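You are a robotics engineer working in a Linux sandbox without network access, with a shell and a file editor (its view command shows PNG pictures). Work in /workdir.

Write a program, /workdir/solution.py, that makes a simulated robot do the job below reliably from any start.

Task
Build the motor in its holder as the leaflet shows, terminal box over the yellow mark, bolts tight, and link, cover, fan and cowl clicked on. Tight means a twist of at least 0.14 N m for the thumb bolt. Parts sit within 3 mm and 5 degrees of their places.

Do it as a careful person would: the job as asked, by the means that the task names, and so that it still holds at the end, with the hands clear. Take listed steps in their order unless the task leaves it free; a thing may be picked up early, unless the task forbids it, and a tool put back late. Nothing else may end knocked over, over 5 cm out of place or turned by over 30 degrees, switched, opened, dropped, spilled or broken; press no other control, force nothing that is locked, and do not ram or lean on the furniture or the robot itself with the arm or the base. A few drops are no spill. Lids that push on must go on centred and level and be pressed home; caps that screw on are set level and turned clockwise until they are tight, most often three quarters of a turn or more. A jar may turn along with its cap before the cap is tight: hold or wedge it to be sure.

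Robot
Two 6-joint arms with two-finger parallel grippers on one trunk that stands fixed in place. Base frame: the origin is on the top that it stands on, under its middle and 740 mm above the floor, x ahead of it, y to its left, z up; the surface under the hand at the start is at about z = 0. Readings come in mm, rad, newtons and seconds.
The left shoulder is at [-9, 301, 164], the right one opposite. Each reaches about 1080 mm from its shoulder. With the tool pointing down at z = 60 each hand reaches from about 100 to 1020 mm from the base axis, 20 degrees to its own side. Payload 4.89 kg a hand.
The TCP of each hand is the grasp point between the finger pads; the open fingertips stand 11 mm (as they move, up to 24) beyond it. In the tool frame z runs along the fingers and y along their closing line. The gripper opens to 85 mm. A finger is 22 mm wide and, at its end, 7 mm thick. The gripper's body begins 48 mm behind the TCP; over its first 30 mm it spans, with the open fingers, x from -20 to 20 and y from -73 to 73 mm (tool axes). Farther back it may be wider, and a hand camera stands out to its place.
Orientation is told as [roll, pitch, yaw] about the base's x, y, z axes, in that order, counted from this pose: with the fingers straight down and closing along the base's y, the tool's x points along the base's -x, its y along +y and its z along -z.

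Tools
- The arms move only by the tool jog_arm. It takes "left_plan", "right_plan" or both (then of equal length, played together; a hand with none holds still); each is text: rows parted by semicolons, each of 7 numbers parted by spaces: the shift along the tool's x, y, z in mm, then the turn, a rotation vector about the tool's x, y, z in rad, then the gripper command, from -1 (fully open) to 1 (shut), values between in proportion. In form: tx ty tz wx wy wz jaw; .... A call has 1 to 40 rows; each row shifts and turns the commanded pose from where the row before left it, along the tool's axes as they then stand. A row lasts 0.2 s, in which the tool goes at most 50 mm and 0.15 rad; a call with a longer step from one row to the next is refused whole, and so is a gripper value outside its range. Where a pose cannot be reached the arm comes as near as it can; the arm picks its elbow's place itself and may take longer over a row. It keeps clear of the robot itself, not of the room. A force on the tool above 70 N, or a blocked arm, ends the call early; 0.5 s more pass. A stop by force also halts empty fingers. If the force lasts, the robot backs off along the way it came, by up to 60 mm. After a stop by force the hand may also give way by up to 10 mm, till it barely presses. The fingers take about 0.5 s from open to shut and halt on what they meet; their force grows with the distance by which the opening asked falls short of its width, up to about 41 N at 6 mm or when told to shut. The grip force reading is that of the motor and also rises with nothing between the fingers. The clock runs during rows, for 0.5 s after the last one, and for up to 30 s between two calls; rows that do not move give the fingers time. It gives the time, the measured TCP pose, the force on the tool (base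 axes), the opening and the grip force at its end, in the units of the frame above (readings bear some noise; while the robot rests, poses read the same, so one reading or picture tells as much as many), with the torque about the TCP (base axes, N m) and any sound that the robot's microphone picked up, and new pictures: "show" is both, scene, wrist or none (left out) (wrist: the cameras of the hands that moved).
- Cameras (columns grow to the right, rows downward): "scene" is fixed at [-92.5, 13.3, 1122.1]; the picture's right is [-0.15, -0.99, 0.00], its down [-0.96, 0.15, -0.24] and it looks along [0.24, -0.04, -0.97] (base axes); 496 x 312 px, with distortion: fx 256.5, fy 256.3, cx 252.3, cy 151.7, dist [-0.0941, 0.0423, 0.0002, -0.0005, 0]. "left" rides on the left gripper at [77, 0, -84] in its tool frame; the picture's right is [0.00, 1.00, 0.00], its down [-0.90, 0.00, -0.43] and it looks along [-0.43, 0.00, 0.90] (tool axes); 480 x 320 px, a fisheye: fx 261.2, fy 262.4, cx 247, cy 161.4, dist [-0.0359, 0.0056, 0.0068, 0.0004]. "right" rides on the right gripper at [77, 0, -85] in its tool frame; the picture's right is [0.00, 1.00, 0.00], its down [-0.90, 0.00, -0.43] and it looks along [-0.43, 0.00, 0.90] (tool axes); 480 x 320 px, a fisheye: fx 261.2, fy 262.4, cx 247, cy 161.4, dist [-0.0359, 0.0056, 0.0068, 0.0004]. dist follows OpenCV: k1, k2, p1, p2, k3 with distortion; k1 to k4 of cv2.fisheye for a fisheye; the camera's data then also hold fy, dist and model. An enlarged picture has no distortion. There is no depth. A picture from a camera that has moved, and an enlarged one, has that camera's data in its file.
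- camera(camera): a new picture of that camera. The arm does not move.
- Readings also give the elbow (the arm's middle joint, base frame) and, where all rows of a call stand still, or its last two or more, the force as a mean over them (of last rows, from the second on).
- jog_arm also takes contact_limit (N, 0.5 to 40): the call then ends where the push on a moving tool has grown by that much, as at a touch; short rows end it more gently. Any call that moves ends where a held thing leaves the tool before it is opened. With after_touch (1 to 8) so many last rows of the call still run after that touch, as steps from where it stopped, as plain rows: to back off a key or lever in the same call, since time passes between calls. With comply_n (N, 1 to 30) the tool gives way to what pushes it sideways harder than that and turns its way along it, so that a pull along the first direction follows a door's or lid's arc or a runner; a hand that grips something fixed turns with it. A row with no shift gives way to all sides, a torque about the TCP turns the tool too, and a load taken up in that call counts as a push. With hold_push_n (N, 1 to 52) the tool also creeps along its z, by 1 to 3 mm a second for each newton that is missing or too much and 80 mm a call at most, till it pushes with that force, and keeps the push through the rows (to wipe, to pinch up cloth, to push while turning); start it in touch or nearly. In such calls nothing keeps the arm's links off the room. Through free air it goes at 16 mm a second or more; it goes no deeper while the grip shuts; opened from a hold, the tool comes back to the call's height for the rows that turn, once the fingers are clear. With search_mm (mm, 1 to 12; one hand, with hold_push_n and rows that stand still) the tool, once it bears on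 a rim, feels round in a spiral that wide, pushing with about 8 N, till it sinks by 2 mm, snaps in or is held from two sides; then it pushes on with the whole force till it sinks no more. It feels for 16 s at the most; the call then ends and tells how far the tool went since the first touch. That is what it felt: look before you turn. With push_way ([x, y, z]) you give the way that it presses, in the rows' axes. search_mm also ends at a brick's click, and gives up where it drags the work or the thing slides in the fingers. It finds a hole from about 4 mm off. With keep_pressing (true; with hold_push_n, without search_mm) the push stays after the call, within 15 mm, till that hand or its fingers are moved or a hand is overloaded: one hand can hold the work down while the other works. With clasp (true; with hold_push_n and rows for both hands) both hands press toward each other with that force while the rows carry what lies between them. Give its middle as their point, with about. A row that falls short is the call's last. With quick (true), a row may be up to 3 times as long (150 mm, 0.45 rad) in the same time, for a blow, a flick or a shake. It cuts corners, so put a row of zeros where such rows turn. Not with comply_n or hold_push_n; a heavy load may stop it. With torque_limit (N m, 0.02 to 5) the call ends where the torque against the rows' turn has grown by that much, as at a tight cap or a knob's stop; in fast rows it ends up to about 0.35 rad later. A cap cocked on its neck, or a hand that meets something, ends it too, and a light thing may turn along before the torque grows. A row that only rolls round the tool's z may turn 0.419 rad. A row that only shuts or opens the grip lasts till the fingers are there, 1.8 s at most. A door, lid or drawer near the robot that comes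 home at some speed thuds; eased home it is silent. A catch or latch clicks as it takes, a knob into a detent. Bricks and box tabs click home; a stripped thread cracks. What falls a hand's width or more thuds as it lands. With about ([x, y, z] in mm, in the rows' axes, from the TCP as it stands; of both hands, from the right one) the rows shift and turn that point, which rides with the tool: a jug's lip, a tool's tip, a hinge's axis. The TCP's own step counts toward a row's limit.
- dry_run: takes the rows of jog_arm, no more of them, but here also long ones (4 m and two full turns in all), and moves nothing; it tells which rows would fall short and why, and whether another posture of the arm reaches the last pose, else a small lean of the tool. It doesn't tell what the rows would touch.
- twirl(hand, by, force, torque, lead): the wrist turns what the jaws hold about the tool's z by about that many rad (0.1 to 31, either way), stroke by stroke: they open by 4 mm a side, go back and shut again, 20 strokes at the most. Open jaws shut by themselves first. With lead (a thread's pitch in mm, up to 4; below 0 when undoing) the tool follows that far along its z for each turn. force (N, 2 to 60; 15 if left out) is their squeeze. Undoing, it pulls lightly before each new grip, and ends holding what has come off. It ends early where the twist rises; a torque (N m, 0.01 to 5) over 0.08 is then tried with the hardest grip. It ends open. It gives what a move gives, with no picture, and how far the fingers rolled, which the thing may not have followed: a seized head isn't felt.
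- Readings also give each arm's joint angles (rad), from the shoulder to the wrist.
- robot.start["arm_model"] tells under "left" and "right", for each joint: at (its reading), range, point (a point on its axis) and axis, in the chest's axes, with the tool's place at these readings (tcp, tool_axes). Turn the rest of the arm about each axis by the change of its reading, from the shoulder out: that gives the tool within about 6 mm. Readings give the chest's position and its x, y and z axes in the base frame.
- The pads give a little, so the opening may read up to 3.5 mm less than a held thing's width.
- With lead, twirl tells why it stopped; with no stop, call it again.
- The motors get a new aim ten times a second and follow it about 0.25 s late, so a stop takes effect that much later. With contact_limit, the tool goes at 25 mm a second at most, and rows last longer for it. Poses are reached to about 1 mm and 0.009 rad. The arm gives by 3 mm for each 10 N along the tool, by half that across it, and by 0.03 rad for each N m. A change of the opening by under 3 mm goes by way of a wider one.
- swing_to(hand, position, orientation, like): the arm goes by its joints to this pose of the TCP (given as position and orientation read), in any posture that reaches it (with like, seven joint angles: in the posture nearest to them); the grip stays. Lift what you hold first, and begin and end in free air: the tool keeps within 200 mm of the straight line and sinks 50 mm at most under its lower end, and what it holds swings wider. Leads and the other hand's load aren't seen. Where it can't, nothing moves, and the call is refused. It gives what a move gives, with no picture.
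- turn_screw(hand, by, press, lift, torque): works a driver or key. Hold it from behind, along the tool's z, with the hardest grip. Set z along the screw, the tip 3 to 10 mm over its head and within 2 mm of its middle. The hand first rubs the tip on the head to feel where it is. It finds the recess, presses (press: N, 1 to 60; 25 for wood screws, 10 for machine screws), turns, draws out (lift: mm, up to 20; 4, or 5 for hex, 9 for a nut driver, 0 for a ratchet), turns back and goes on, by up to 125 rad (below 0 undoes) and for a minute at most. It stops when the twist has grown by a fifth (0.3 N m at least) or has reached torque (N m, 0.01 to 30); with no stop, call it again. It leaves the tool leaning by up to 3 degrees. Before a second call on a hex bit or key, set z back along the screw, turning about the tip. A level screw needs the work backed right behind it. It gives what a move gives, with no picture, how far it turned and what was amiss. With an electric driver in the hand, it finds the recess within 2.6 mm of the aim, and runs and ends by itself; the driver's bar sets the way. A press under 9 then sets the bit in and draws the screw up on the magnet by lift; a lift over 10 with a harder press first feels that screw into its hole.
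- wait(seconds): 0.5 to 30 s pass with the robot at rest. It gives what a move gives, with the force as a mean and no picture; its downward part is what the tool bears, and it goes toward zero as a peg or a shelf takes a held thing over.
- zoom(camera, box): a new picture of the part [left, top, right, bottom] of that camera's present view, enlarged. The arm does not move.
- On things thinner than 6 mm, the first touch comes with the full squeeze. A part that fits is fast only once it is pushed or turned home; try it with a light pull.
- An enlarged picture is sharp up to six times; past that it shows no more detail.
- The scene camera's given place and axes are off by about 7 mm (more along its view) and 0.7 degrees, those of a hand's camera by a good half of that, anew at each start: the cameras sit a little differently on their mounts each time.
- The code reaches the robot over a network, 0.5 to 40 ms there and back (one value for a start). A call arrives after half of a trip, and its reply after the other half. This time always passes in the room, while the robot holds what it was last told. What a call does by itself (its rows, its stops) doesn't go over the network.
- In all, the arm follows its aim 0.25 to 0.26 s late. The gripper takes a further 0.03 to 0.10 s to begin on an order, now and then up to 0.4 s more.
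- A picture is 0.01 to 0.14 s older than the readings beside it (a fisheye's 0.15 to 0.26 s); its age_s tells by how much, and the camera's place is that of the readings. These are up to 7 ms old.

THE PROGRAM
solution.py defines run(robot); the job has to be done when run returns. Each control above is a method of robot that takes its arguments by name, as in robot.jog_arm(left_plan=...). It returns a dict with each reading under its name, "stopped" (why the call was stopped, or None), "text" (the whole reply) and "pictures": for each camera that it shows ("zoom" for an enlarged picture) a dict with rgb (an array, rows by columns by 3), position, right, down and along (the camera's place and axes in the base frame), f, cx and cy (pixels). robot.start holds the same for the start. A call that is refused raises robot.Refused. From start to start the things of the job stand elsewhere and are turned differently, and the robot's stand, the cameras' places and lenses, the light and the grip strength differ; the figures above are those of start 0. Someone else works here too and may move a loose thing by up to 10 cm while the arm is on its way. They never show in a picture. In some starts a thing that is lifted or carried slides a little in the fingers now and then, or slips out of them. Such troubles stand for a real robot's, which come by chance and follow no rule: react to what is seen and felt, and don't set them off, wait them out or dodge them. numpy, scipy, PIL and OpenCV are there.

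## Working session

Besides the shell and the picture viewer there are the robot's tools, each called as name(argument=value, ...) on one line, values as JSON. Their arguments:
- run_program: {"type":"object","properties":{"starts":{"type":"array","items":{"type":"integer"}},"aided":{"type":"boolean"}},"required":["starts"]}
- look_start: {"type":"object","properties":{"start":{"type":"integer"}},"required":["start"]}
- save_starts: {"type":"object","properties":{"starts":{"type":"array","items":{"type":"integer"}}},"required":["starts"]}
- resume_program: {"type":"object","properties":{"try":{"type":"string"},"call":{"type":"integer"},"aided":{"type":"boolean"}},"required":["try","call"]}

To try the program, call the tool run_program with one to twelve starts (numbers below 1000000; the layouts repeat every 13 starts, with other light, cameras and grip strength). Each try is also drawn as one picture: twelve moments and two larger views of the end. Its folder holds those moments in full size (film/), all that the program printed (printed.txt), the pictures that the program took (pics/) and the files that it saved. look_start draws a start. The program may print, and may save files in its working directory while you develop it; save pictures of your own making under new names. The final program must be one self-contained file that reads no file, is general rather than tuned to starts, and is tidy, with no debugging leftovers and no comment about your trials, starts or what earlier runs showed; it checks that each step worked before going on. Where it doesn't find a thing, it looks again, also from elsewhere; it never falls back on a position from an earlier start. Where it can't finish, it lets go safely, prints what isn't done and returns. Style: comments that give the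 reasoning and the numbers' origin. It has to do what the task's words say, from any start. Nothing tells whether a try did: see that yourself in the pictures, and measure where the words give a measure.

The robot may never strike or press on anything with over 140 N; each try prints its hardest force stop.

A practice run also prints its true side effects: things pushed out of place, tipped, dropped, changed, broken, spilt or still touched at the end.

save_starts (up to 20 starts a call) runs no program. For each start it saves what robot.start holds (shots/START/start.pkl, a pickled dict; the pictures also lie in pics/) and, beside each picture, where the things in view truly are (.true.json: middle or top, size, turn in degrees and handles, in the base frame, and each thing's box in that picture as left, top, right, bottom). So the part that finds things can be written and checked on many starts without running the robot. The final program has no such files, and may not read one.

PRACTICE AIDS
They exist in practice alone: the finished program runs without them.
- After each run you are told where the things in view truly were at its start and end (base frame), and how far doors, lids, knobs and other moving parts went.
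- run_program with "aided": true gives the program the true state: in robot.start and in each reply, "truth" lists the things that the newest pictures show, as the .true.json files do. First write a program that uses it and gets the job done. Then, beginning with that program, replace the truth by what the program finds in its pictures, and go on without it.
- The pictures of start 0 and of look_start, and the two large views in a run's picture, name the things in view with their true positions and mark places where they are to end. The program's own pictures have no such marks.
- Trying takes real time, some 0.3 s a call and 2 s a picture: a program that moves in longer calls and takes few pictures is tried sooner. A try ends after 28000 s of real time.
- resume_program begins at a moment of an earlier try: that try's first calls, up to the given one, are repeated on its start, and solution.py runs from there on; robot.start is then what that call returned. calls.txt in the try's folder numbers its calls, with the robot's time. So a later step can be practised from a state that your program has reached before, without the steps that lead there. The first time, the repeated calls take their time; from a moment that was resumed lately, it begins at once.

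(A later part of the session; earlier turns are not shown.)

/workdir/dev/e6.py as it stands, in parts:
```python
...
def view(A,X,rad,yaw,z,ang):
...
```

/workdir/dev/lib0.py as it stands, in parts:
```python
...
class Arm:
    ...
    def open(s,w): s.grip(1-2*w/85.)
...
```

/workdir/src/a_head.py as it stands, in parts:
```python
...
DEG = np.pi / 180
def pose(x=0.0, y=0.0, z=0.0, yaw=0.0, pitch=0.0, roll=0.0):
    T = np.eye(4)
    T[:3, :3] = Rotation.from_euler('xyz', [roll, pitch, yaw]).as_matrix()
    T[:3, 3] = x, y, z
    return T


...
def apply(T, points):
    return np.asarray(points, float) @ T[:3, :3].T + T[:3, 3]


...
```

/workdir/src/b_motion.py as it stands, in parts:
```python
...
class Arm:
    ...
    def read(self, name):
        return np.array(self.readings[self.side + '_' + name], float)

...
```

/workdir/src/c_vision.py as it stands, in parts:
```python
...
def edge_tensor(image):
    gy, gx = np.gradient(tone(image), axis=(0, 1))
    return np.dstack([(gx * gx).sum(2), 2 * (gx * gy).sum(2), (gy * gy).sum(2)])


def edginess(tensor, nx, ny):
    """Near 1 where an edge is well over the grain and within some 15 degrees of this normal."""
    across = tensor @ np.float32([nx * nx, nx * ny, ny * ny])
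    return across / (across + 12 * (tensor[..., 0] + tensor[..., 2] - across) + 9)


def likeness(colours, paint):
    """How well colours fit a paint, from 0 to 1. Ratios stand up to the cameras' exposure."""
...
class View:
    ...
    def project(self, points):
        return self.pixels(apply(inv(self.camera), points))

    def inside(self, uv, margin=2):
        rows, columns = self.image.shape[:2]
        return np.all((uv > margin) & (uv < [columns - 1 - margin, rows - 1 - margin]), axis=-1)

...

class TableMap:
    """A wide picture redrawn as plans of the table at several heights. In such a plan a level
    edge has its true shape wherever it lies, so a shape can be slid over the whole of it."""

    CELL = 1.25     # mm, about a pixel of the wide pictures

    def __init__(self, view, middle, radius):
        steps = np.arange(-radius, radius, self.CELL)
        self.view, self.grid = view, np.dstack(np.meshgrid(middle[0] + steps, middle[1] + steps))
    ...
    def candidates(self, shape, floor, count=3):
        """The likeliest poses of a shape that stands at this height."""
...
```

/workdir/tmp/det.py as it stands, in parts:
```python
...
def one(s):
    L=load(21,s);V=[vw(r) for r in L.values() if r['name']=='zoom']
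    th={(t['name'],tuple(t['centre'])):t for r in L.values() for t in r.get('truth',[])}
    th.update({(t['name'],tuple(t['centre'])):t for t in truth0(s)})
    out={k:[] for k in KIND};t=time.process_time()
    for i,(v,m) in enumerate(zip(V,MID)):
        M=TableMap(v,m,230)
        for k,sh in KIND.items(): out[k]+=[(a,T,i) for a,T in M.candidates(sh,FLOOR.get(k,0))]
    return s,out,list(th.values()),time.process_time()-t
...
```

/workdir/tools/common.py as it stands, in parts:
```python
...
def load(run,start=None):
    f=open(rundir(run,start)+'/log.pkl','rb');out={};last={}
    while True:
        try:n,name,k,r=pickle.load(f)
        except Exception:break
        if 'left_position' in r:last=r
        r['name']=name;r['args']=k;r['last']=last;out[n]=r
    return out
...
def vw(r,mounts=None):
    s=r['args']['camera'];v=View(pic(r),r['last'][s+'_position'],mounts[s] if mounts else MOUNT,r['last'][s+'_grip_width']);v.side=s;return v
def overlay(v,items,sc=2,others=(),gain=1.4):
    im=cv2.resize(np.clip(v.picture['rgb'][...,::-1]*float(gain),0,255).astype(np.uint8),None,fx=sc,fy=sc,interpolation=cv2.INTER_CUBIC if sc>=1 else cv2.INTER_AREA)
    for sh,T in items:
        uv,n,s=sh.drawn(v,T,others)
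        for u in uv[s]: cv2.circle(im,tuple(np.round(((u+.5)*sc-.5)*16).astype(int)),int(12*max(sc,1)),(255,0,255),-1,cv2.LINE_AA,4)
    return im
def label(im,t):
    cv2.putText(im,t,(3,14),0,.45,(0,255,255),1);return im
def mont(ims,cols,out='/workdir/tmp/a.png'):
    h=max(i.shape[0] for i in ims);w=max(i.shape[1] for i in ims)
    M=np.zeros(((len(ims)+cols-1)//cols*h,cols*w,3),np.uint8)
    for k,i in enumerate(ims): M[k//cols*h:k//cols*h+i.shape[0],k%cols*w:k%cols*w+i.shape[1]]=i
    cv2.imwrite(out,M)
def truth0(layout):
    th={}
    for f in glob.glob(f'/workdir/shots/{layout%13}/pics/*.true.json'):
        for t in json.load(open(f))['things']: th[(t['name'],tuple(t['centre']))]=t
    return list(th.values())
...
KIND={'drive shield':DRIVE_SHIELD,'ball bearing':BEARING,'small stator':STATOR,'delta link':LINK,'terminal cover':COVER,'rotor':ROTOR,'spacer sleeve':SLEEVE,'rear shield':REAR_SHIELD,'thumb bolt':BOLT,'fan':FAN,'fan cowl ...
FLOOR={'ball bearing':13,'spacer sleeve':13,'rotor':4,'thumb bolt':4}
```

```bash
cd /workdir; python - <<'E'
s=open('src/c_vision.py').read()
i=s.index('class TableMap')
s=s[:i]+'''def candidates(view, middle, radius, shape, floor, cell=1.25):
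    """The likeliest (score, pose)s of a shape that stands at this height within radius of middle.
    The picture is redrawn as plans of the table at several heights. In such a plan a level edge
    has its true shape wherever it lies, so the shape can be slid over the whole of it."""
    steps = np.arange(-radius, radius, cell)
    grid = np.dstack(np.meshgrid(middle[0] + steps, middle[1] + steps))
    n, border = len(steps), int(shape.radius / cell) + 2

    @functools.cache
    def plan(z):
        uv = view.project(np.dstack([grid, np.full((n, n), z)]))
        image = cv2.remap(view.image, np.float32(uv), None, cv2.INTER_LINEAR)
        seen = np.float32(view.inside(uv, 3))
        return image, edge_tensor(image) * seen[..., None], seen

    @functools.cache
    def layer(z, what):
        """The evidence at a height for a paint, or for an edge with its normal at this angle."""
        image, tensor, seen = plan(z)
        if isinstance(what, str):
            return np.pad(likeness(image, what) * seen, border)
        edges = edginess(tensor, np.cos(what * DEG), np.sin(what * DEG))
        return np.pad(edges - 0.7 * cv2.blur(edges, (15, 15)), border)      # clutter counts for less

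    def mean(points, whats):
        cells = np.round(points[:, :2] / cell).astype(int) + border
        return sum(layer(3 * round(z / 3), what)[i:i + n, j:j + n]
                   for (j, i), z, what in zip(cells, points[:, 2], whats)) / len(points)

    level = shape.edges[np.abs(shape.edges[:, 5]) < 0.1]
    normals = np.degrees(np.arctan2(level[:, 4], level[:, 3])) + 90
    yaws, scores = np.arange(0, shape.period or 1, 10), []
    for yaw in yaws:
        T = pose(z=floor, yaw=yaw * DEG)
        edges = mean(apply(T, level[:, :3]), np.round((normals + yaw) / 15) % 12 * 15)
        scores.append(edges * (mean(apply(T, shape.spots), itertools.repeat(shape.paint)) + 0.1))
    best, turn = np.max(scores, axis=0), np.argmax(scores, axis=0)
    peaks = np.argwhere((best == cv2.dilate(best, np.ones((21, 21)))) & (best > 0.05))
    peaks = sorted(map(tuple, peaks), key=lambda peak: -best[peak])[:3]
    return [(best[peak], pose(*grid[peak], floor, yaws[turn[peak]] * DEG)) for peak in peaks]


'''
open('src/c_vision.py','w').write(s)
d=open('tmp/det.py').read()
d=d.replace("        M=TableMap(v,m,230)\n","").replace("M.candidates(sh,FLOOR.get(k,0))","candidates(v,m,230,sh,FLOOR.get(k,0))")
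open('tmp/det.py','w').write(d)
E
cat > tmp/t1.py <<'E'
exec(open('/workdir/tools/common.py').read())
L=load(21,1);V=[vw(r) for r in L.values() if r['name']=='zoom']
print(V[0].image.shape)
for k,sh in KIND.items():
    t=time.process_time();c=candidates(V[1],(310,-70),230,sh,FLOOR.get(k,0));print(k,'%.2f'%(time.process_time()-t),[(round(float(a),2),T[:2,3]) for a,T in c])
E
OMP_NUM_THREADS=1 OPENBLAS_NUM_THREADS=1 timeout 200 python tmp/t1.py
```

```text
Traceback (most recent call last):
  File "/workdir/tmp/t1.py", line 2, in <module>
    L=load(21,1);V=[vw(r) for r in L.values() if r['name']=='zoom']
  File "<string>", line 8, in load
  File "<string>", line 5, in rundir
IndexError: list index out of range
```

```bash
cd /workdir; sed -i 's/load(21,1)/load(21,0)/' tmp/t1.py; export OMP_NUM_THREADS=1 OPENBLAS_NUM_THREADS=1; timeout 200 python tmp/t1.py; time timeout 500 python tmp/det.py
```

```text
(480, 480, 3)
drive shield 0.30 []
ball bearing 0.03 []
small stator 0.31 [(0.17, array([221.25, 138.75])), (0.08, array([197.5 , 101.25])), (0.07, array([201.25,  81.25]))]
delta link 0.18 [(0.08, array([236.25, 147.5 ])), (0.06, array([466.25, -72.5 ])), (0.06, array([210. , 147.5]))]
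terminal cover 0.10 [(0.34, array([ 466.25, -217.5 ])), (0.34, array([201.25, -83.75])), (0.32, array([ 447.5 , -218.75]))]
rotor 0.08 [(0.36, array([ 185., -220.])), (0.29, array([ 330.  , -223.75])), (0.27, array([193.75, -37.5 ]))]
spacer sleeve 0.03 [(0.39, array([236.25, 112.5 ])), (0.21, array([210.  , 116.25])), (0.19, array([150., -55.]))]
rear shield 0.19 [(0.23, array([201.25, -23.75])), (0.2, array([222.5 , 151.25])), (0.2, array([ 185.  , -223.75]))]
thumb bolt 0.04 [(0.56, array([ 341.25, -168.75])), (0.29, array([ 150., -105.])), (0.27, array([ 230., -105.]))]
fan 0.04 [(0.66, array([ 183.75, -225.  ])), (0.43, array([147.5,  27.5])), (0.43, array([232.5 ,  26.25]))]
fan cowl 0.03 []
drilled block 0.10 [(0.31, array([180.  , -28.75])), (0.3, array([202.5 , -28.75])), (0.29, array([162.5 , -28.75]))]
holder 0.32 [(0.63, array([195., -25.])), (0.26, array([ 97.5 , -26.25])), (0.1, array([206.25,  72.5 ]))]
cpu 14.358370768
drive shield   51/15  44/14  43/13  46/12  42/18  50/14  53/14  55/14  42/14  41/36! 38/14  43/37!
ball bearing   68/22  63/17  64/21  65/21  66/19  68/20  40/21  67/20  67/20  65/20  66/20  66/17 
small stator   41/ 8  32/10  24/ 6  39/ 8  28/ 7  34/ 6  29/ 6  40/ 6  36/10  54/ 9  45/ 8  31/ 8 
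delta link     35/27  45/30  42/27  43/30  42/29  46/25  46/33  47/27  41/31  36/27  48/27  44/28 
terminal cover 43/34  54/35  51/34  50/35  48/35  48/33  59/32  44/38! 53/36  48/33  68/39  45/32 
rotor          43/37! 32/38! 28/39! 30/41! 38/38! 31/37! 36/39! 33/37! 26/38! 31/37! 32/44! 39/41!
spacer sleeve  76/45  78/51  82/30  84/47  82/39  83/42  79/35  83/41  81/54  82/58  82/44  80/38 
rear shield    56/52! 49/33  56/37  43/38! 52/37  44/44! 56/41  55/46! 53/39  53/43! 49/50! 41/35!
thumb bolt     56/38  53/35  55/32  55/31  61/34  56/37  56/35  55/31  56/31  55/31  56/32  54/37 
fan            67/55! 67/48  66/52  62/48  65/47  59/48! 64/50  58/51! 65/44  60/54! 61/48  64/51 
fan cowl       46/40! 52/40  48/42! 45/36! 45/39! 45/41! 45/43! 42/41! 50/38  44/39! 46/37! 47/39!
drilled block  38/38! 29/31! 35/33!  0/35! 30/31! 28/37! 26/37! 31/33!  0/33!  0/31! 27/33! 29/33!
holder         66/28  68/29  66/28  66/28  67/28  67/28  64/27  66/27  67/32  66/28  68/28  67/28 
real	1m30.885s
user	2m49.771s
sys	0m7.328s
```

```bash
cd /workdir; cat > tmp/t2.py <<'E'
exec(open('/workdir/tools/common.py').read())
R=pickle.load(open('tmp/det.pkl','rb'))
s,out,th,_=[r for r in R if r[0]==int(sys.argv[1])][0]
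L=load(21,s);V=[vw(r) for r in L.values() if r['name']=='zoom']
ims=[]
for i,v in enumerate(V):
    it=[]
    for k in KIND:
        if k=='drilled block':continue
        m=max(a for a,T,j in out[k])
        it+=[(KIND[k],T) for a,T,j in out[k] if j==i and a>.8*m]
    ims.append(overlay(v,it,1,gain=1.2))
mont(ims,4)
E
python tmp/t2.py 11
```

```text
(no output)
```

View /workdir/tmp/a.png

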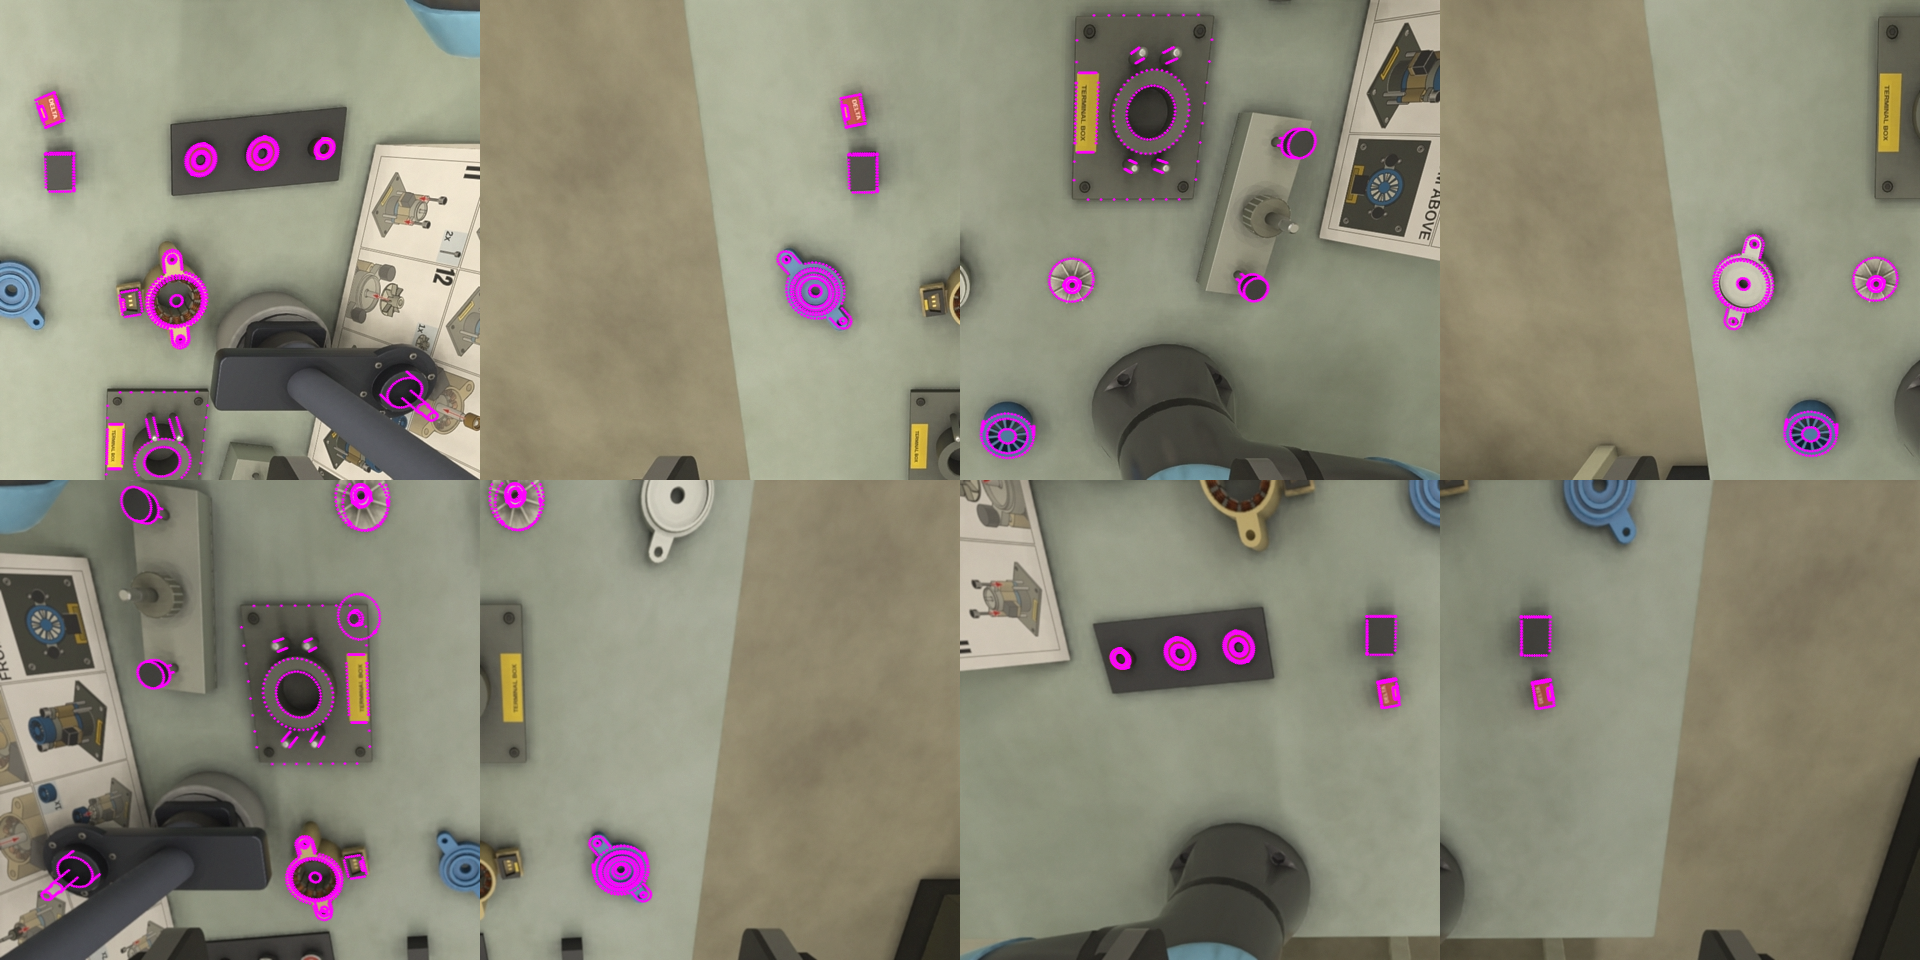

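```bash
cd /workdir; cat > tmp/t3.py <<'E'
exec(open('/workdir/tools/common.py').read())
print({t['name'] for l in range(13) for t in truth0(l)})
print([t for t in truth0(0) if t['name'] not in KIND])
ims=[]
for l in range(13):
    im=cv2.imread(f'shots/{l}/pics/000_scene.png');ims.append(label(cv2.resize(im[20:250,110:410],None,fx=1.6,fy=1.6,interpolation=cv2.INTER_CUBIC),str(l)))
mont(ims,4)
E
python tmp/t3.py
```

```text
{'small stator', 'delta link', 'thumb bolt', 'drive shield', 'safety goggles', 'leaflet', 'fan', 'rotor', 'terminal cover', 'fan cowl', 'ball bearing', 'rear shield', 'drilled block', 'bearing plate', 'spacer sleeve'}
[{'name': 'safety goggles', 'centre': [528.0, -490.0, 37.0], 'size': [164.0, 159.0, 76.0], 'yaw': -105.0, 'tilt': 1, 'foot_top_z': [-1.0, 76.0], 'box': [-27, 99, 31, 173]}, {'name': 'leaflet', 'centre': [515.0, -84.0, 133.0], 'size': [420.0, 193.0, 265.0], 'yaw': -87.0, 'tilt': 0, 'foot_top_z': [0.0, 265.0], 'box': [-18, 57, 359, 299]}, {'name': 'bearing plate', 'centre': [324.0, 270.0, 9.0], 'size': [60.0, 150.0, 18.0], 'yaw': -101.0, 'tilt': 0, 'foot_top_z': [0.0, 18.0], 'box': [355, -45, 447, 71]}]
```

View /workdir/tmp/a.png

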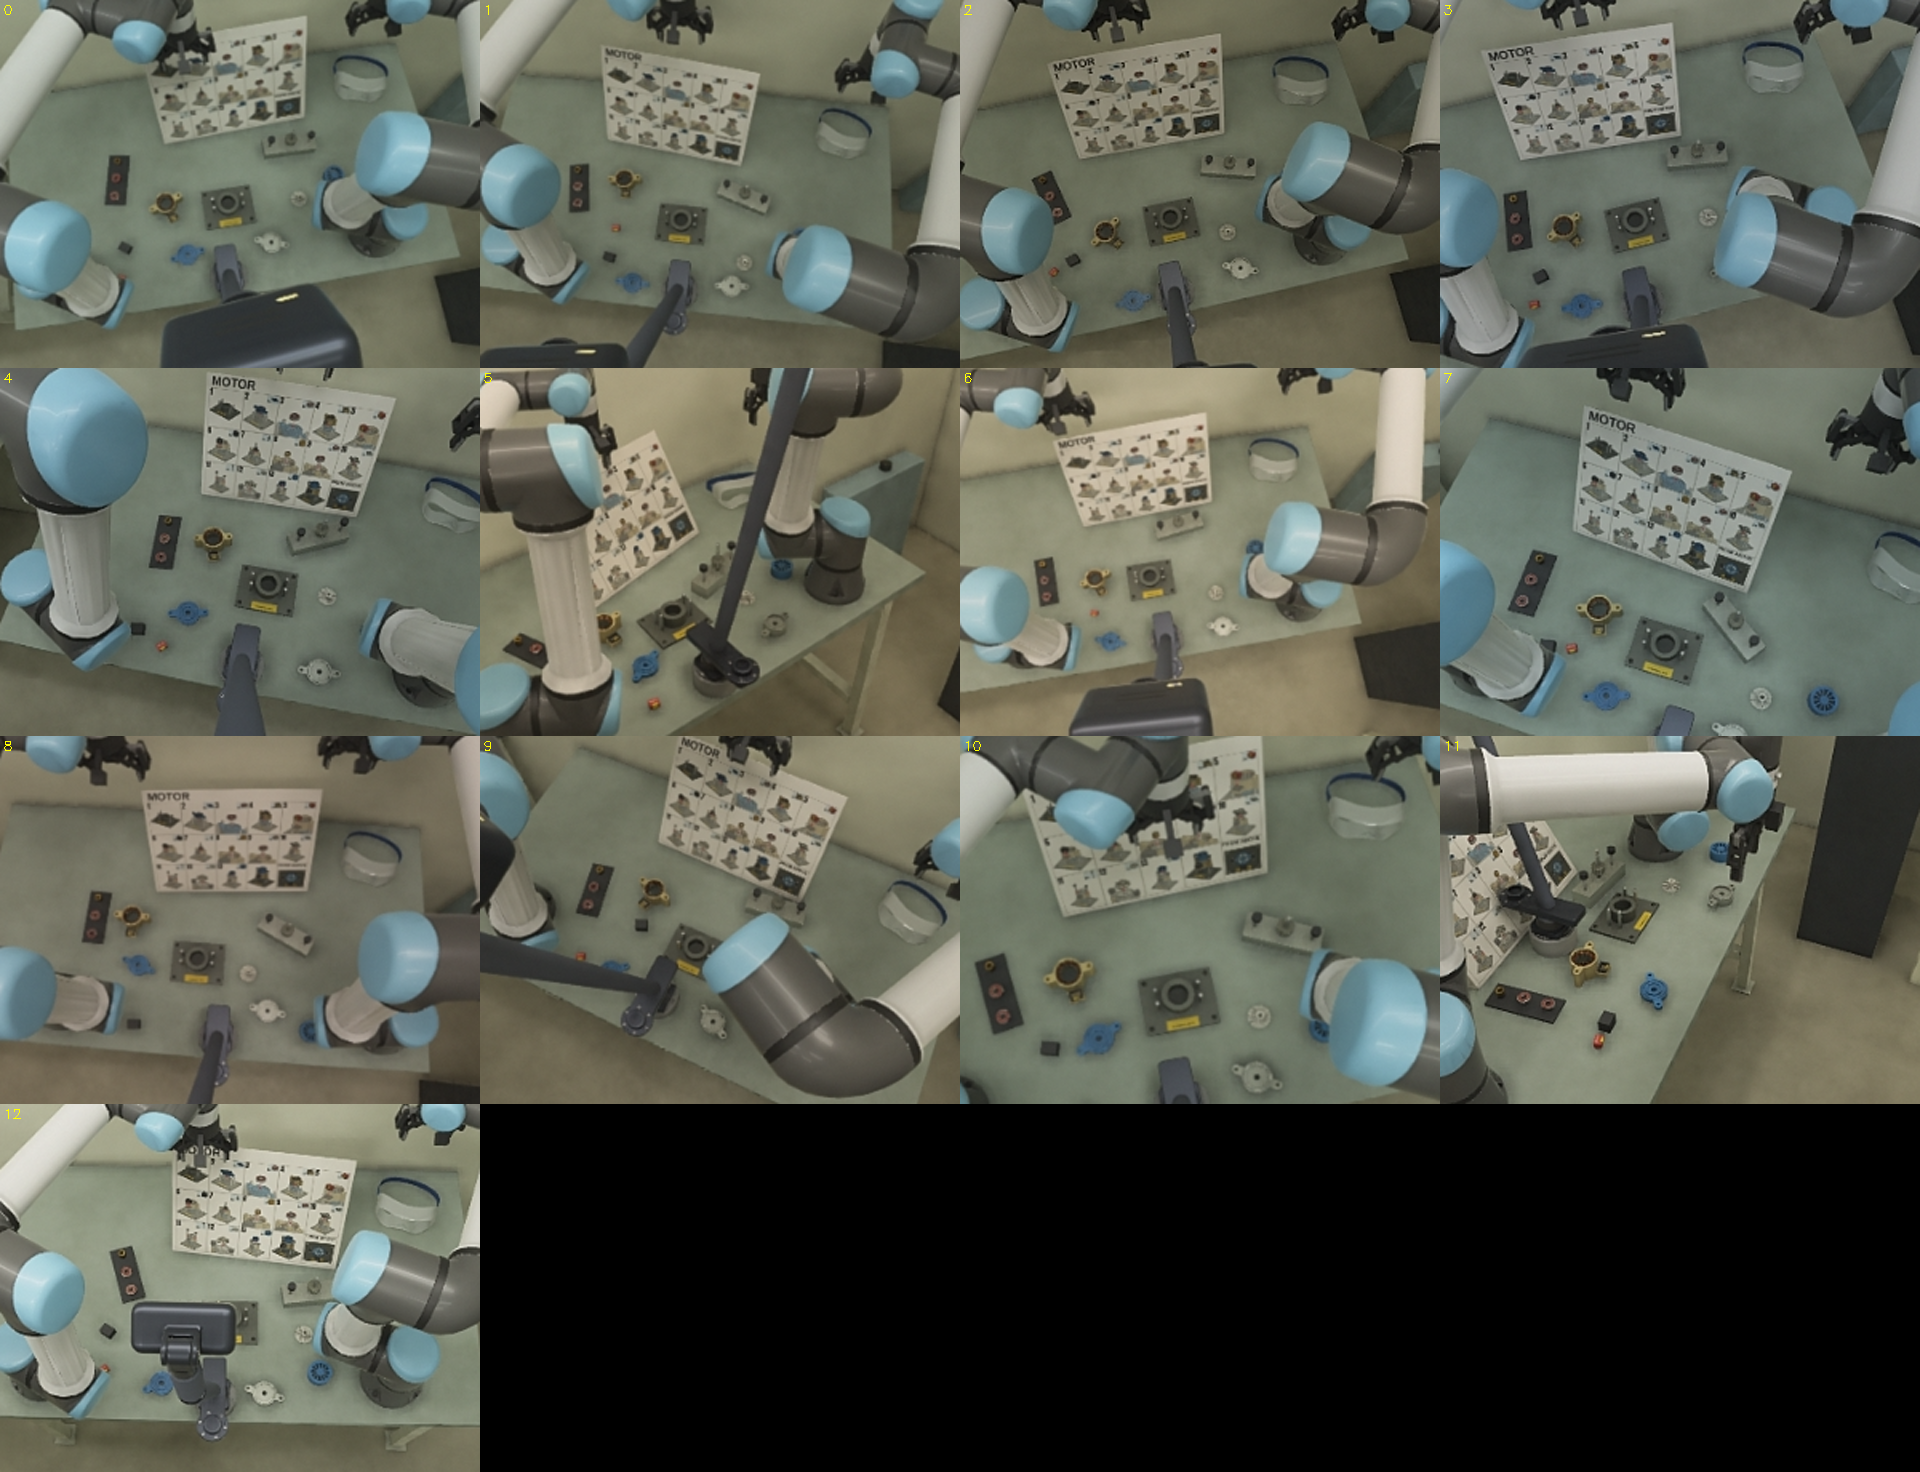

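```bash
cd /workdir; cat dev/e8.py; ls runs; for r in 016 017 019; do echo == $r; grep -v zoom runs/${r}_start1/out.txt | cut -c1-330 | tail -42; done
```

```text
def run(robot):
    print('T0',_time.time())
    J=Job(robot);A=J.L;J.take(A)
    A.move(pose(250,60,400,-60*DEG)@DOWN)
    rng=np.random.default_rng(int(robot.start['left_position'][0]*10));out=[]
    for i in range(450):
        yaw=rng.uniform(-170,80)*DEG;lean=rng.choice([0,0,0,15,-15,30,-30])*DEG
        y=rng.uniform(-450,450);z=rng.choice([25,25,50,110,180,250])
        if i%3: a=pose(340,y,z,yaw,lean)@DOWN;b=pose(-80,y,z,yaw,lean)@DOWN;via=[]
        elif i%2: x=rng.uniform(-30,120);a=pose(x,165,z,yaw,lean)@DOWN;b=pose(x,rng.choice([0,400]),z,yaw,lean)@DOWN;via=[pose(250,165,z,yaw,lean)@DOWN]
        else: x=rng.uniform(120,260);y=rng.choice([-1,1])*rng.uniform(150,380);a=pose(x,y,280,yaw,lean)@DOWN;b=pose(x,y,10,yaw,lean)@DOWN;via=[pose(320,y,280,yaw,lean)@DOWN]
        t=robot._r.dry_run(**A.plan_text(via+[a,b]))['text']
        out.append((via+[a,b],t))
    _pickle.dump(out,open('dry.pkl','wb'));print('T1',_time.time())
    for x,y,z,yaw in ((230,230,380,0),(230,0,380,0),(260,-230,380,0),(150,-20,400,180),(200,100,430,-90)):
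        A.move(pose(x,y,z,yaw*DEG)@DOWN);robot.camera(camera='left');robot.zoom(camera='left',box=[127,0,367,200])
    print('T2',_time.time())
002_start1
003_start1
004_start1
005_start1
006_start1
007_start1
008_start1
009_start1
010_start1
011_start1
012_start1
013_start1
014_start1
015_start1
016_start1
017_start1
018_start1
019_start1
020_start11
020_start2
021_start0
021_start10
021_start11
021_start12
021_start2
021_start3
021_start4
021_start5
021_start6
021_start7
021_start8
021_start9
== 016
   #1 488s jog_a r [199.4, 59.6, 198.2] [-0.006, -0.024, -0.662] F [0.4, -0.2, -0.3] T [0.0, 0.01, 0.01] w 30.1 0.0  
   #2 495s jog_a r [279.7, 19.2, 90.2] [0.002, -0.002, 3.12] F [-0.1, -0.4, 0.3] T [0.0, -0.01, 0.01] w 85.4 0.0  
[{'name': 'rear shield', 'centre': [197.0, 21.0, 103.0], 'size': [96.0, 56.0, 25.0], 'yaw': 88.0, 'tilt': 12, 'foot_top_z': [81.0, 125.0]}]
   #4 499s jog_a r [199.7, -89.8, 151.1] [-0.003, -0.004, 1.569] F [-0.1, -0.5, -0.6] T [-0.02, -0.01, 0.01] w 85.4 0.0  
[{'name': 'rear shield', 'centre': [197.0, 21.0, 103.0], 'size': [96.0, 56.0, 25.0], 'yaw': 88.0, 'tilt': 12, 'foot_top_z': [81.0, 125.0]}]
   #6 505s jog_a r [197.6, 129.8, 151.5] [0.0, 0.003, -1.574] F [-0.3, -0.3, 0.1] T [-0.02, 0.01, -0.02] w 85.4 0.1  
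[{'name': 'rear shield', 'centre': [197.0, 21.0, 103.0], 'size': [96.0, 56.0, 25.0], 'yaw': 88.0, 'tilt': 12, 'foot_top_z': [81.0, 125.0]}]
real time 26 cpu 1
== 017
   #40 432s jog_a r [198.0, 59.6, 165.4] [-0.005, 0.002, -2.769] F [-1.0, -0.2, 0.2] T [0.01, -0.03, -0.06] w 32.1 0.1  
   #41 433s jog_a r [197.2, 60.7, 138.1] [-0.005, 0.002, -2.769] F [-0.9, 0.4, 0.3] T [-0.01, 0.0, -0.03] w 32.1 0.0  
   #42 434s jog_a r [197.3, 60.2, 138.2] [-0.005, 0.002, -2.769] F [0.49, -1.1, 0.45] T [0.05, 0.02, -0.03] w 19.5 11.0  
   #43 437s jog_a r [197.6, 60.5, 137.4] [0.005, 0.007, -1.487] F [-0.4, -0.3, -0.2] T [-0.02, 0.0, 0.02] w 19.5 11.1 {'torque_limit': 0.1} 
stroke None [-0.4, -0.3, -0.2] [-0.02, 0.0, 0.02]
   #44 438s jog_a r [197.6, 60.5, 137.3] [0.005, 0.007, -1.486] F [-0.09, 0.08, -0.13] T [0.01, -0.02, -0.02] w 28.9 0.1  
   #45 442s jog_a r [197.7, 60.4, 137.8] [-0.003, 0.004, -2.763] F [-0.1, -0.4, 1.1] T [0.01, 0.0, 0.01] w 28.9 0.0  
   #46 442s jog_a r [197.7, 60.4, 136.9] [-0.003, 0.004, -2.768] F [-0.15, 0.01, 0.01] T [-0.02, -0.01, 0.07] w 20.2 13.6  
   #47 446s jog_a r [197.9, 59.9, 135.8] [0.005, 0.004, -1.489] F [0.5, 0.7, 2.0] T [0.01, 0.03, 0.01] w 20.2 13.1 {'torque_limit': 0.1} 
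stroke None [0.5, 0.7, 2.0] [0.01, 0.03, 0.01]
   #48 446s jog_a r [197.9, 60.0, 134.6] [0.005, 0.004, -1.484] F [-0.02, 0.15, 0.69] T [0.0, 0.0, -0.02] w 28.9 0.0  
   #49 450s jog_a r [196.6, 60.1, 135.5] [-0.002, 0.002, -2.766] F [0.1, 0.0, -0.6] T [-0.01, 0.0, -0.02] w 28.9 0.0  
   #50 451s jog_a r [196.7, 60.0, 135.6] [-0.002, 0.002, -2.766] F [0.27, 0.51, 0.09] T [0.03, 0.02, 0.01] w 19.7 10.8  
   #51 454s jog_a r [197.6, 58.9, 134.7] [0.002, 0.0, -1.489] F [-0.4, -1.6, 1.0] T [-0.01, -0.03, -0.03] w 19.7 10.4 {'torque_limit': 0.1} 
stroke None [-0.4, -1.6, 1.0] [-0.01, -0.03, -0.03]
   #52 455s jog_a r [197.7, 60.2, 133.8] [0.002, 0.0, -1.487] F [-0.23, -0.62, 0.12] T [0.01, 0.0, -0.01] w 29.0 0.0  
   #53 458s jog_a r [197.4, 60.3, 133.8] [-0.002, 0.002, -2.766] F [0.3, 0.8, 0.6] T [0.01, 0.02, -0.02] w 29.0 0.1  
   #54 459s jog_a r [197.3, 60.3, 134.4] [-0.004, 0.002, -2.764] F [0.63, -0.15, 0.94] T [0.0, 0.0, -0.01] w 19.5 13.7  
   #55 460s jog_a r [197.6, 60.4, 134.3] [-0.003, 0.0, 2.114] F [-1.1, 1.2, 0.1] T [-0.08, 0.03, 0.02] w 19.5 13.0 {'torque_limit': 0.1} stopped in row 6 (right hand): the torque grew by the amount asked; the commanded pose is now the measured one
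stroke stopped in row 6 (right hand): the torque grew by the amount asked; the commanded pose is now the measured one [-1.1, 1.2, 0.1] [-0.08, 0.03, 0.02]
   #56 461s jog_a r [197.7, 60.3, 134.3] [-0.003, 0.0, 2.114] F [0.21, 0.46, 0.07] T [0.02, 0.03, 0.01] w 28.5 0.0  
   #57 camera {'camera': 'scene'}
1797950689 [('ield', [198.0, 20.0, 98.0], [85.0, 110.0], 90.0, 0), ('bolt', [198.0, 60.0, 83.0], [45.0, 121.0], -36.0, 0), ('bolt', [198.0, -20.0, 82.0], [44.0, 121.0], 115.0, 0)]
SAVED run_down 57
   #58 518s twirl r [198.6, 59.7, 134.0] [-0.012, -0.003, 0.459] F [-0.16, 0.04, 0.12] T [0.01, -0.01, -0.02] w 30.3 0.1 {'hand': 'right', 'by': 14, 'force': 15, 'torque': 0.2, 'lead': 1.0} fingers rolled: 9.338 | strokes: 9 | stopped: the twist at the wrist rose to the torque asked for
   #59 camera {'camera': 'scene'}
1797950935 [('ield', [197.0, 20.0, 98.0], [85.0, 111.0], 90.0, 1), ('bolt', [198.0, 59.0, 81.0], [43.0, 120.0], 103.0, 0), ('bolt', [198.0, -20.0, 82.0], [44.0, 121.0], 115.0, 0)]
   #60 521s jog_a r [199.2, -20.1, 164.9] [-0.005, -0.002, 1.913] F [0.5, 0.9, 0.8] T [0.02, -0.02, 0.02] w 32.2 0.1  
   #61 522s jog_a r [198.3, -20.3, 165.4] [-0.005, 0.0, 1.922] F [0.0, -0.4, 0.0] T [-0.02, -0.03, -0.02] w 32.2 0.2  
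   #62 523s jog_a r [199.0, -19.2, 136.9] [-0.005, 0.0, 1.922] F [0.1, -0.2, 0.1] T [0.04, 0.02, 0.01] w 32.2 0.1  
   #63 550s twirl r [197.6, -20.2, 135.7] [-0.003, -0.007, 0.438] F [0.28, -0.03, 0.07] T [0.02, -0.01, 0.02] w 29.7 0.0 {'hand': 'right', 'by': 14, 'force': 15, 'torque': 0.2, 'lead': 1.0} fingers rolled: 4.171 | strokes: 4 | stopped: the twist at the wrist rose to the torque asked for
   #64 camera {'camera': 'scene'}
1797951042 [('ield', [197.0, 20.0, 97.0], [85.0, 110.0], 90.0, 0), ('bolt', [198.0, 60.0, 82.0], [43.0, 120.0], 104.0, 0), ('bolt', [198.0, -20.0, 82.0], [43.0, 120.0], 171.0, 0)]
   #65 553s jog_a r [197.5, 60.6, 165.8] [0.0, 0.005, 2.016] F [0.6, 0.4, 0.1] T [0.03, -0.02, -0.04] w 31.6 0.0  
   #66 554s jog_a r [197.6, 59.9, 164.6] [0.0, 0.004, 2.014] F [-0.1, -0.6, 0.0] T [0.02, 0.0, -0.02] w 31.6 0.1  
   #67 556s jog_a r [197.9, 59.6, 136.8] [0.0, 0.004, 2.014] F [-0.4, -0.1, -0.4] T [0.01, 0.0, -0.03] w 31.6 0.1  
   #68 566s twirl r [198.4, 59.6, 137.0] [-0.002, 0.004, 1.967] F [-0.34, -0.25, 0.05] T [-0.05, 0.02, 0.0] w 29.2 0.1 {'hand': 'right', 'by': 14, 'force': 15, 'torque': 0.2, 'lead': 1.0} fingers rolled: 0.035 | strokes: 2 | stopped: the twist at the wrist rose to the torque asked for
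   #69 camera {'camera': 'scene'}
1797951081 [('ield', [197.0, 19.0, 97.0], [85.0, 110.0], 90.0, 0), ('bolt', [198.0, 59.0, 82.0], [43.0, 120.0], 104.0, 0), ('bolt', [198.0, -21.0, 82.0], [43.0, 120.0], 171.0, 0)]
   #70 567s jog_a r [197.5, 60.3, 167.8] [-0.002, 0.004, 1.967] F [-0.5, -0.2, -0.2] T [0.05, -0.03, 0.02] w 29.2 0.1  
SAVED tight 70
real time 704 cpu 1
== 019
   #8 542s jog_a r [99.4, -172.2, 35.2] [0.002, 0.002, 1.574] F [-0.6, 0.2, 0.0] T [0.0, 0.03, -0.01] w 27.2 0.0  
   #9 543s jog_a r [99.4, -172.2, 35.2] [0.002, 0.002, 1.574] F [0.33, -0.42, 0.19] T [0.01, -0.02, -0.03] w 14.9 27.8  
   #10 544s jog_a r [99.4, -172.2, 35.2] [0.002, 0.002, 1.574] F [0.23, -0.04, 0.07] T [0.01, 0.01, 0.0] w 14.9 27.9  
   #11 545s jog_a r [100.0, -172.3, 75.1] [0.002, 0.002, 1.574] F [-0.2, 0.0, 0.6] T [0.0, 0.01, 0.04] w 14.9 27.5  
   #12 548s jog_a r [197.8, 18.1, 170.6] [0.002, 0.0, 1.574] F [0.39, 0.47, 0.0] T [-0.03, 0.0, 0.03] w 14.9 27.9  
fan in hand 0.7956556112159727 shift [ 0.21 -0.07  0.39] rot [ 0.01 -0.13  0.  ]
   #14 549s jog_a r [198.5, 18.5, 163.7] [0.002, 0.0, 1.574] F [-0.1, 0.0, 0.4] T [0.02, 0.01, 0.03] w 14.9 27.7  
   #15 550s jog_a r [197.7, 19.9, 162.1] [0.002, 0.002, 1.574] F [0.0, -0.7, -0.9] T [0.01, 0.03, 0.01] w 14.9 27.7  
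   #16 551s jog_a r [198.7, 19.8, 161.9] [0.002, 0.002, 1.574] F [-1.2, -0.6, -1.0] T [-0.06, -0.02, 0.05] w 14.9 28.1  
   #17 552s jog_a r [197.9, 19.1, 162.4] [0.002, 0.002, 1.574] F [-0.4, 0.6, -0.3] T [0.01, 0.0, -0.01] w 14.9 28.5  
SAVED h_fan 17
   #18 557s jog_a r [197.8, 19.2, 141.1] [0.002, 0.002, 1.574] F [-0.4, -0.8, 0.7] T [-0.02, 0.02, -0.01] w 14.9 28.1 {'contact_limit': 6} heard: snap | stopped in row 21 (right hand): the force on the tool changed by as much as was asked; the commanded pose now lies on the row's line, as far along as 
fan off seat [-0.45 -0.05 -1.49]
   #19 558s jog_a r [197.9, 19.3, 141.1] [0.002, 0.002, 1.574] F [-0.3, -0.1, 4.7] T [-0.02, 0.03, 0.03] w 14.9 27.5  
fan off seat [-0.35  0.05 -1.49]
   #20 559s jog_a r [198.2, 19.3, 141.1] [0.004, -0.002, 1.574] F [-0.8, -0.8, 12.4] T [-0.02, 0.11, 0.01] w 14.9 28.1  
fan off seat [-0.12  0.19 -1.48]
   #21 560s jog_a r [198.4, 20.3, 141.2] [0.002, -0.002, 1.574] F [-1.7, -2.2, 18.2] T [-0.09, 0.08, 0.03] w 14.9 27.5  
fan off seat [ 0.15  1.19 -1.38]
   #22 562s jog_a r [198.2, 20.8, 140.7] [-0.002, -0.001, 1.574] F [-1.7, -4.3, 22.2] T [-0.11, 0.06, 0.02] w 14.9 28.2  
fan off seat [ 0.09  1.66 -1.88]
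   #23 562s jog_a r [198.2, 20.5, 140.9] [0.0, 0.002, 1.575] F [0.0, -0.1, -2.4] T [0.05, -0.01, 0.0] w 14.9 27.7  
   #24 563s jog_a r [198.2, 20.7, 141.6] [0.0, 0.002, 1.575] F [-0.05, -0.03, -0.39] T [0.01, 0.03, 0.01] w 24.9 0.1  
   #25 564s jog_a r [199.4, 20.5, 181.3] [0.0, 0.002, 1.575] F [0.6, 0.7, 0.2] T [-0.01, -0.02, 0.01] w 24.9 0.1  
   #26 566s jog_a r [199.4, 20.5, 181.2] [0.002, 0.002, 1.575] F [-0.06, -0.08, 0.02] T [0.02, 0.0, -0.01] w 85.2 0.0  
fan result 0.8167454344716178 [  0.11  -0.41 105.94   0.22   0.15  90.01]
truth [('fan', [198.0, 20.0, 115.0], [106.0, 124.0], 0)]
SAVED d_fan 27
   #28 567s jog_a r [199.3, 17.7, 402.8] [0.0, 0.002, 1.575] F [1.3, 1.0, 0.4] T [-0.02, -0.02, 0.05] w 85.2 0.0  
   #29 570s jog_a r [117.4, -142.9, 620.9] [0.002, 0.0, 0.878] F [-0.4, -0.2, -0.1] T [-0.01, 0.01, -0.02] w 85.2 0.1  
   #30 572s jog_a r [-106.8, -249.2, 619.5] [0.002, 0.0, 1.749] F [-0.1, -0.1, 0.2] T [0.01, -0.01, 0.0] w 85.2 0.0  
   #31 574s jog_a l [116.7, 146.7, 619.5] [0.0, -0.002, -0.872] F [0.3, -0.1, 0.2] T [-0.01, 0.02, 0.03] w 85.2 0.0  
   #32 577s jog_a l [219.5, 2.9, 201.1] [0.002, 0.0, -1.571] F [-0.5, -0.1, 0.2] T [0.03, -0.02, 0.0] w 85.2 0.1  
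   #33 581s jog_a l [183.4, -325.3, 73.0] [0.002, -0.002, -1.571] F [0.0, -0.2, -0.1] T [-0.01, -0.02, -0.02] w 85.2 0.0  
cowl seen [ 183.41 -324.87   -0.      0.     -0.      0.  ] 0.7665208386229031 moved [ 0.41  0.13 -0.  ]
   #35 582s jog_a l [183.2, -325.1, 54.6] [0.002, -0.002, -1.571] F [-0.4, 0.1, -0.3] T [0.0, 0.01, 0.01] w 68.4 0.1  
   #36 583s jog_a l [184.2, -324.0, 53.9] [0.002, -0.002, -1.571] F [0.1, 0.8, 0.2] T [0.0, 0.01, -0.04] w 68.4 0.1  
   #37 584s jog_a l [182.8, -324.8, 52.8] [0.002, -0.002, -1.571] F [0.3, 0.2, 0.2] T [0.0, 0.04, 0.01] w 68.4 0.0  
   #38 585s jog_a l [183.5, -325.6, 53.0] [0.002, -0.002, -1.571] F [0.1, 0.3, -0.3] T [0.02, 0.0, -0.02] w 68.1 0.1  
   #39 586s jog_a l [183.5, -324.5, 53.4] [0.002, -0.002, -1.571] F [-0.1, 0.7, 0.2] T [0.01, 0.04, -0.01] w 68.1 0.1  
   #40 587s jog_a l [183.5, -324.5, 46.6] [0.002, -0.002, -1.571] F [-0.3, 0.0, 0.9] T [-0.03, -0.01, 0.0] w 68.8 0.0  left hand out of reach, approached as far as the arm can: row 2 (row 2: the arm would meet the robot's body; short by 9.0 mm and 0.0 rad)
real time 90 cpu 1
```

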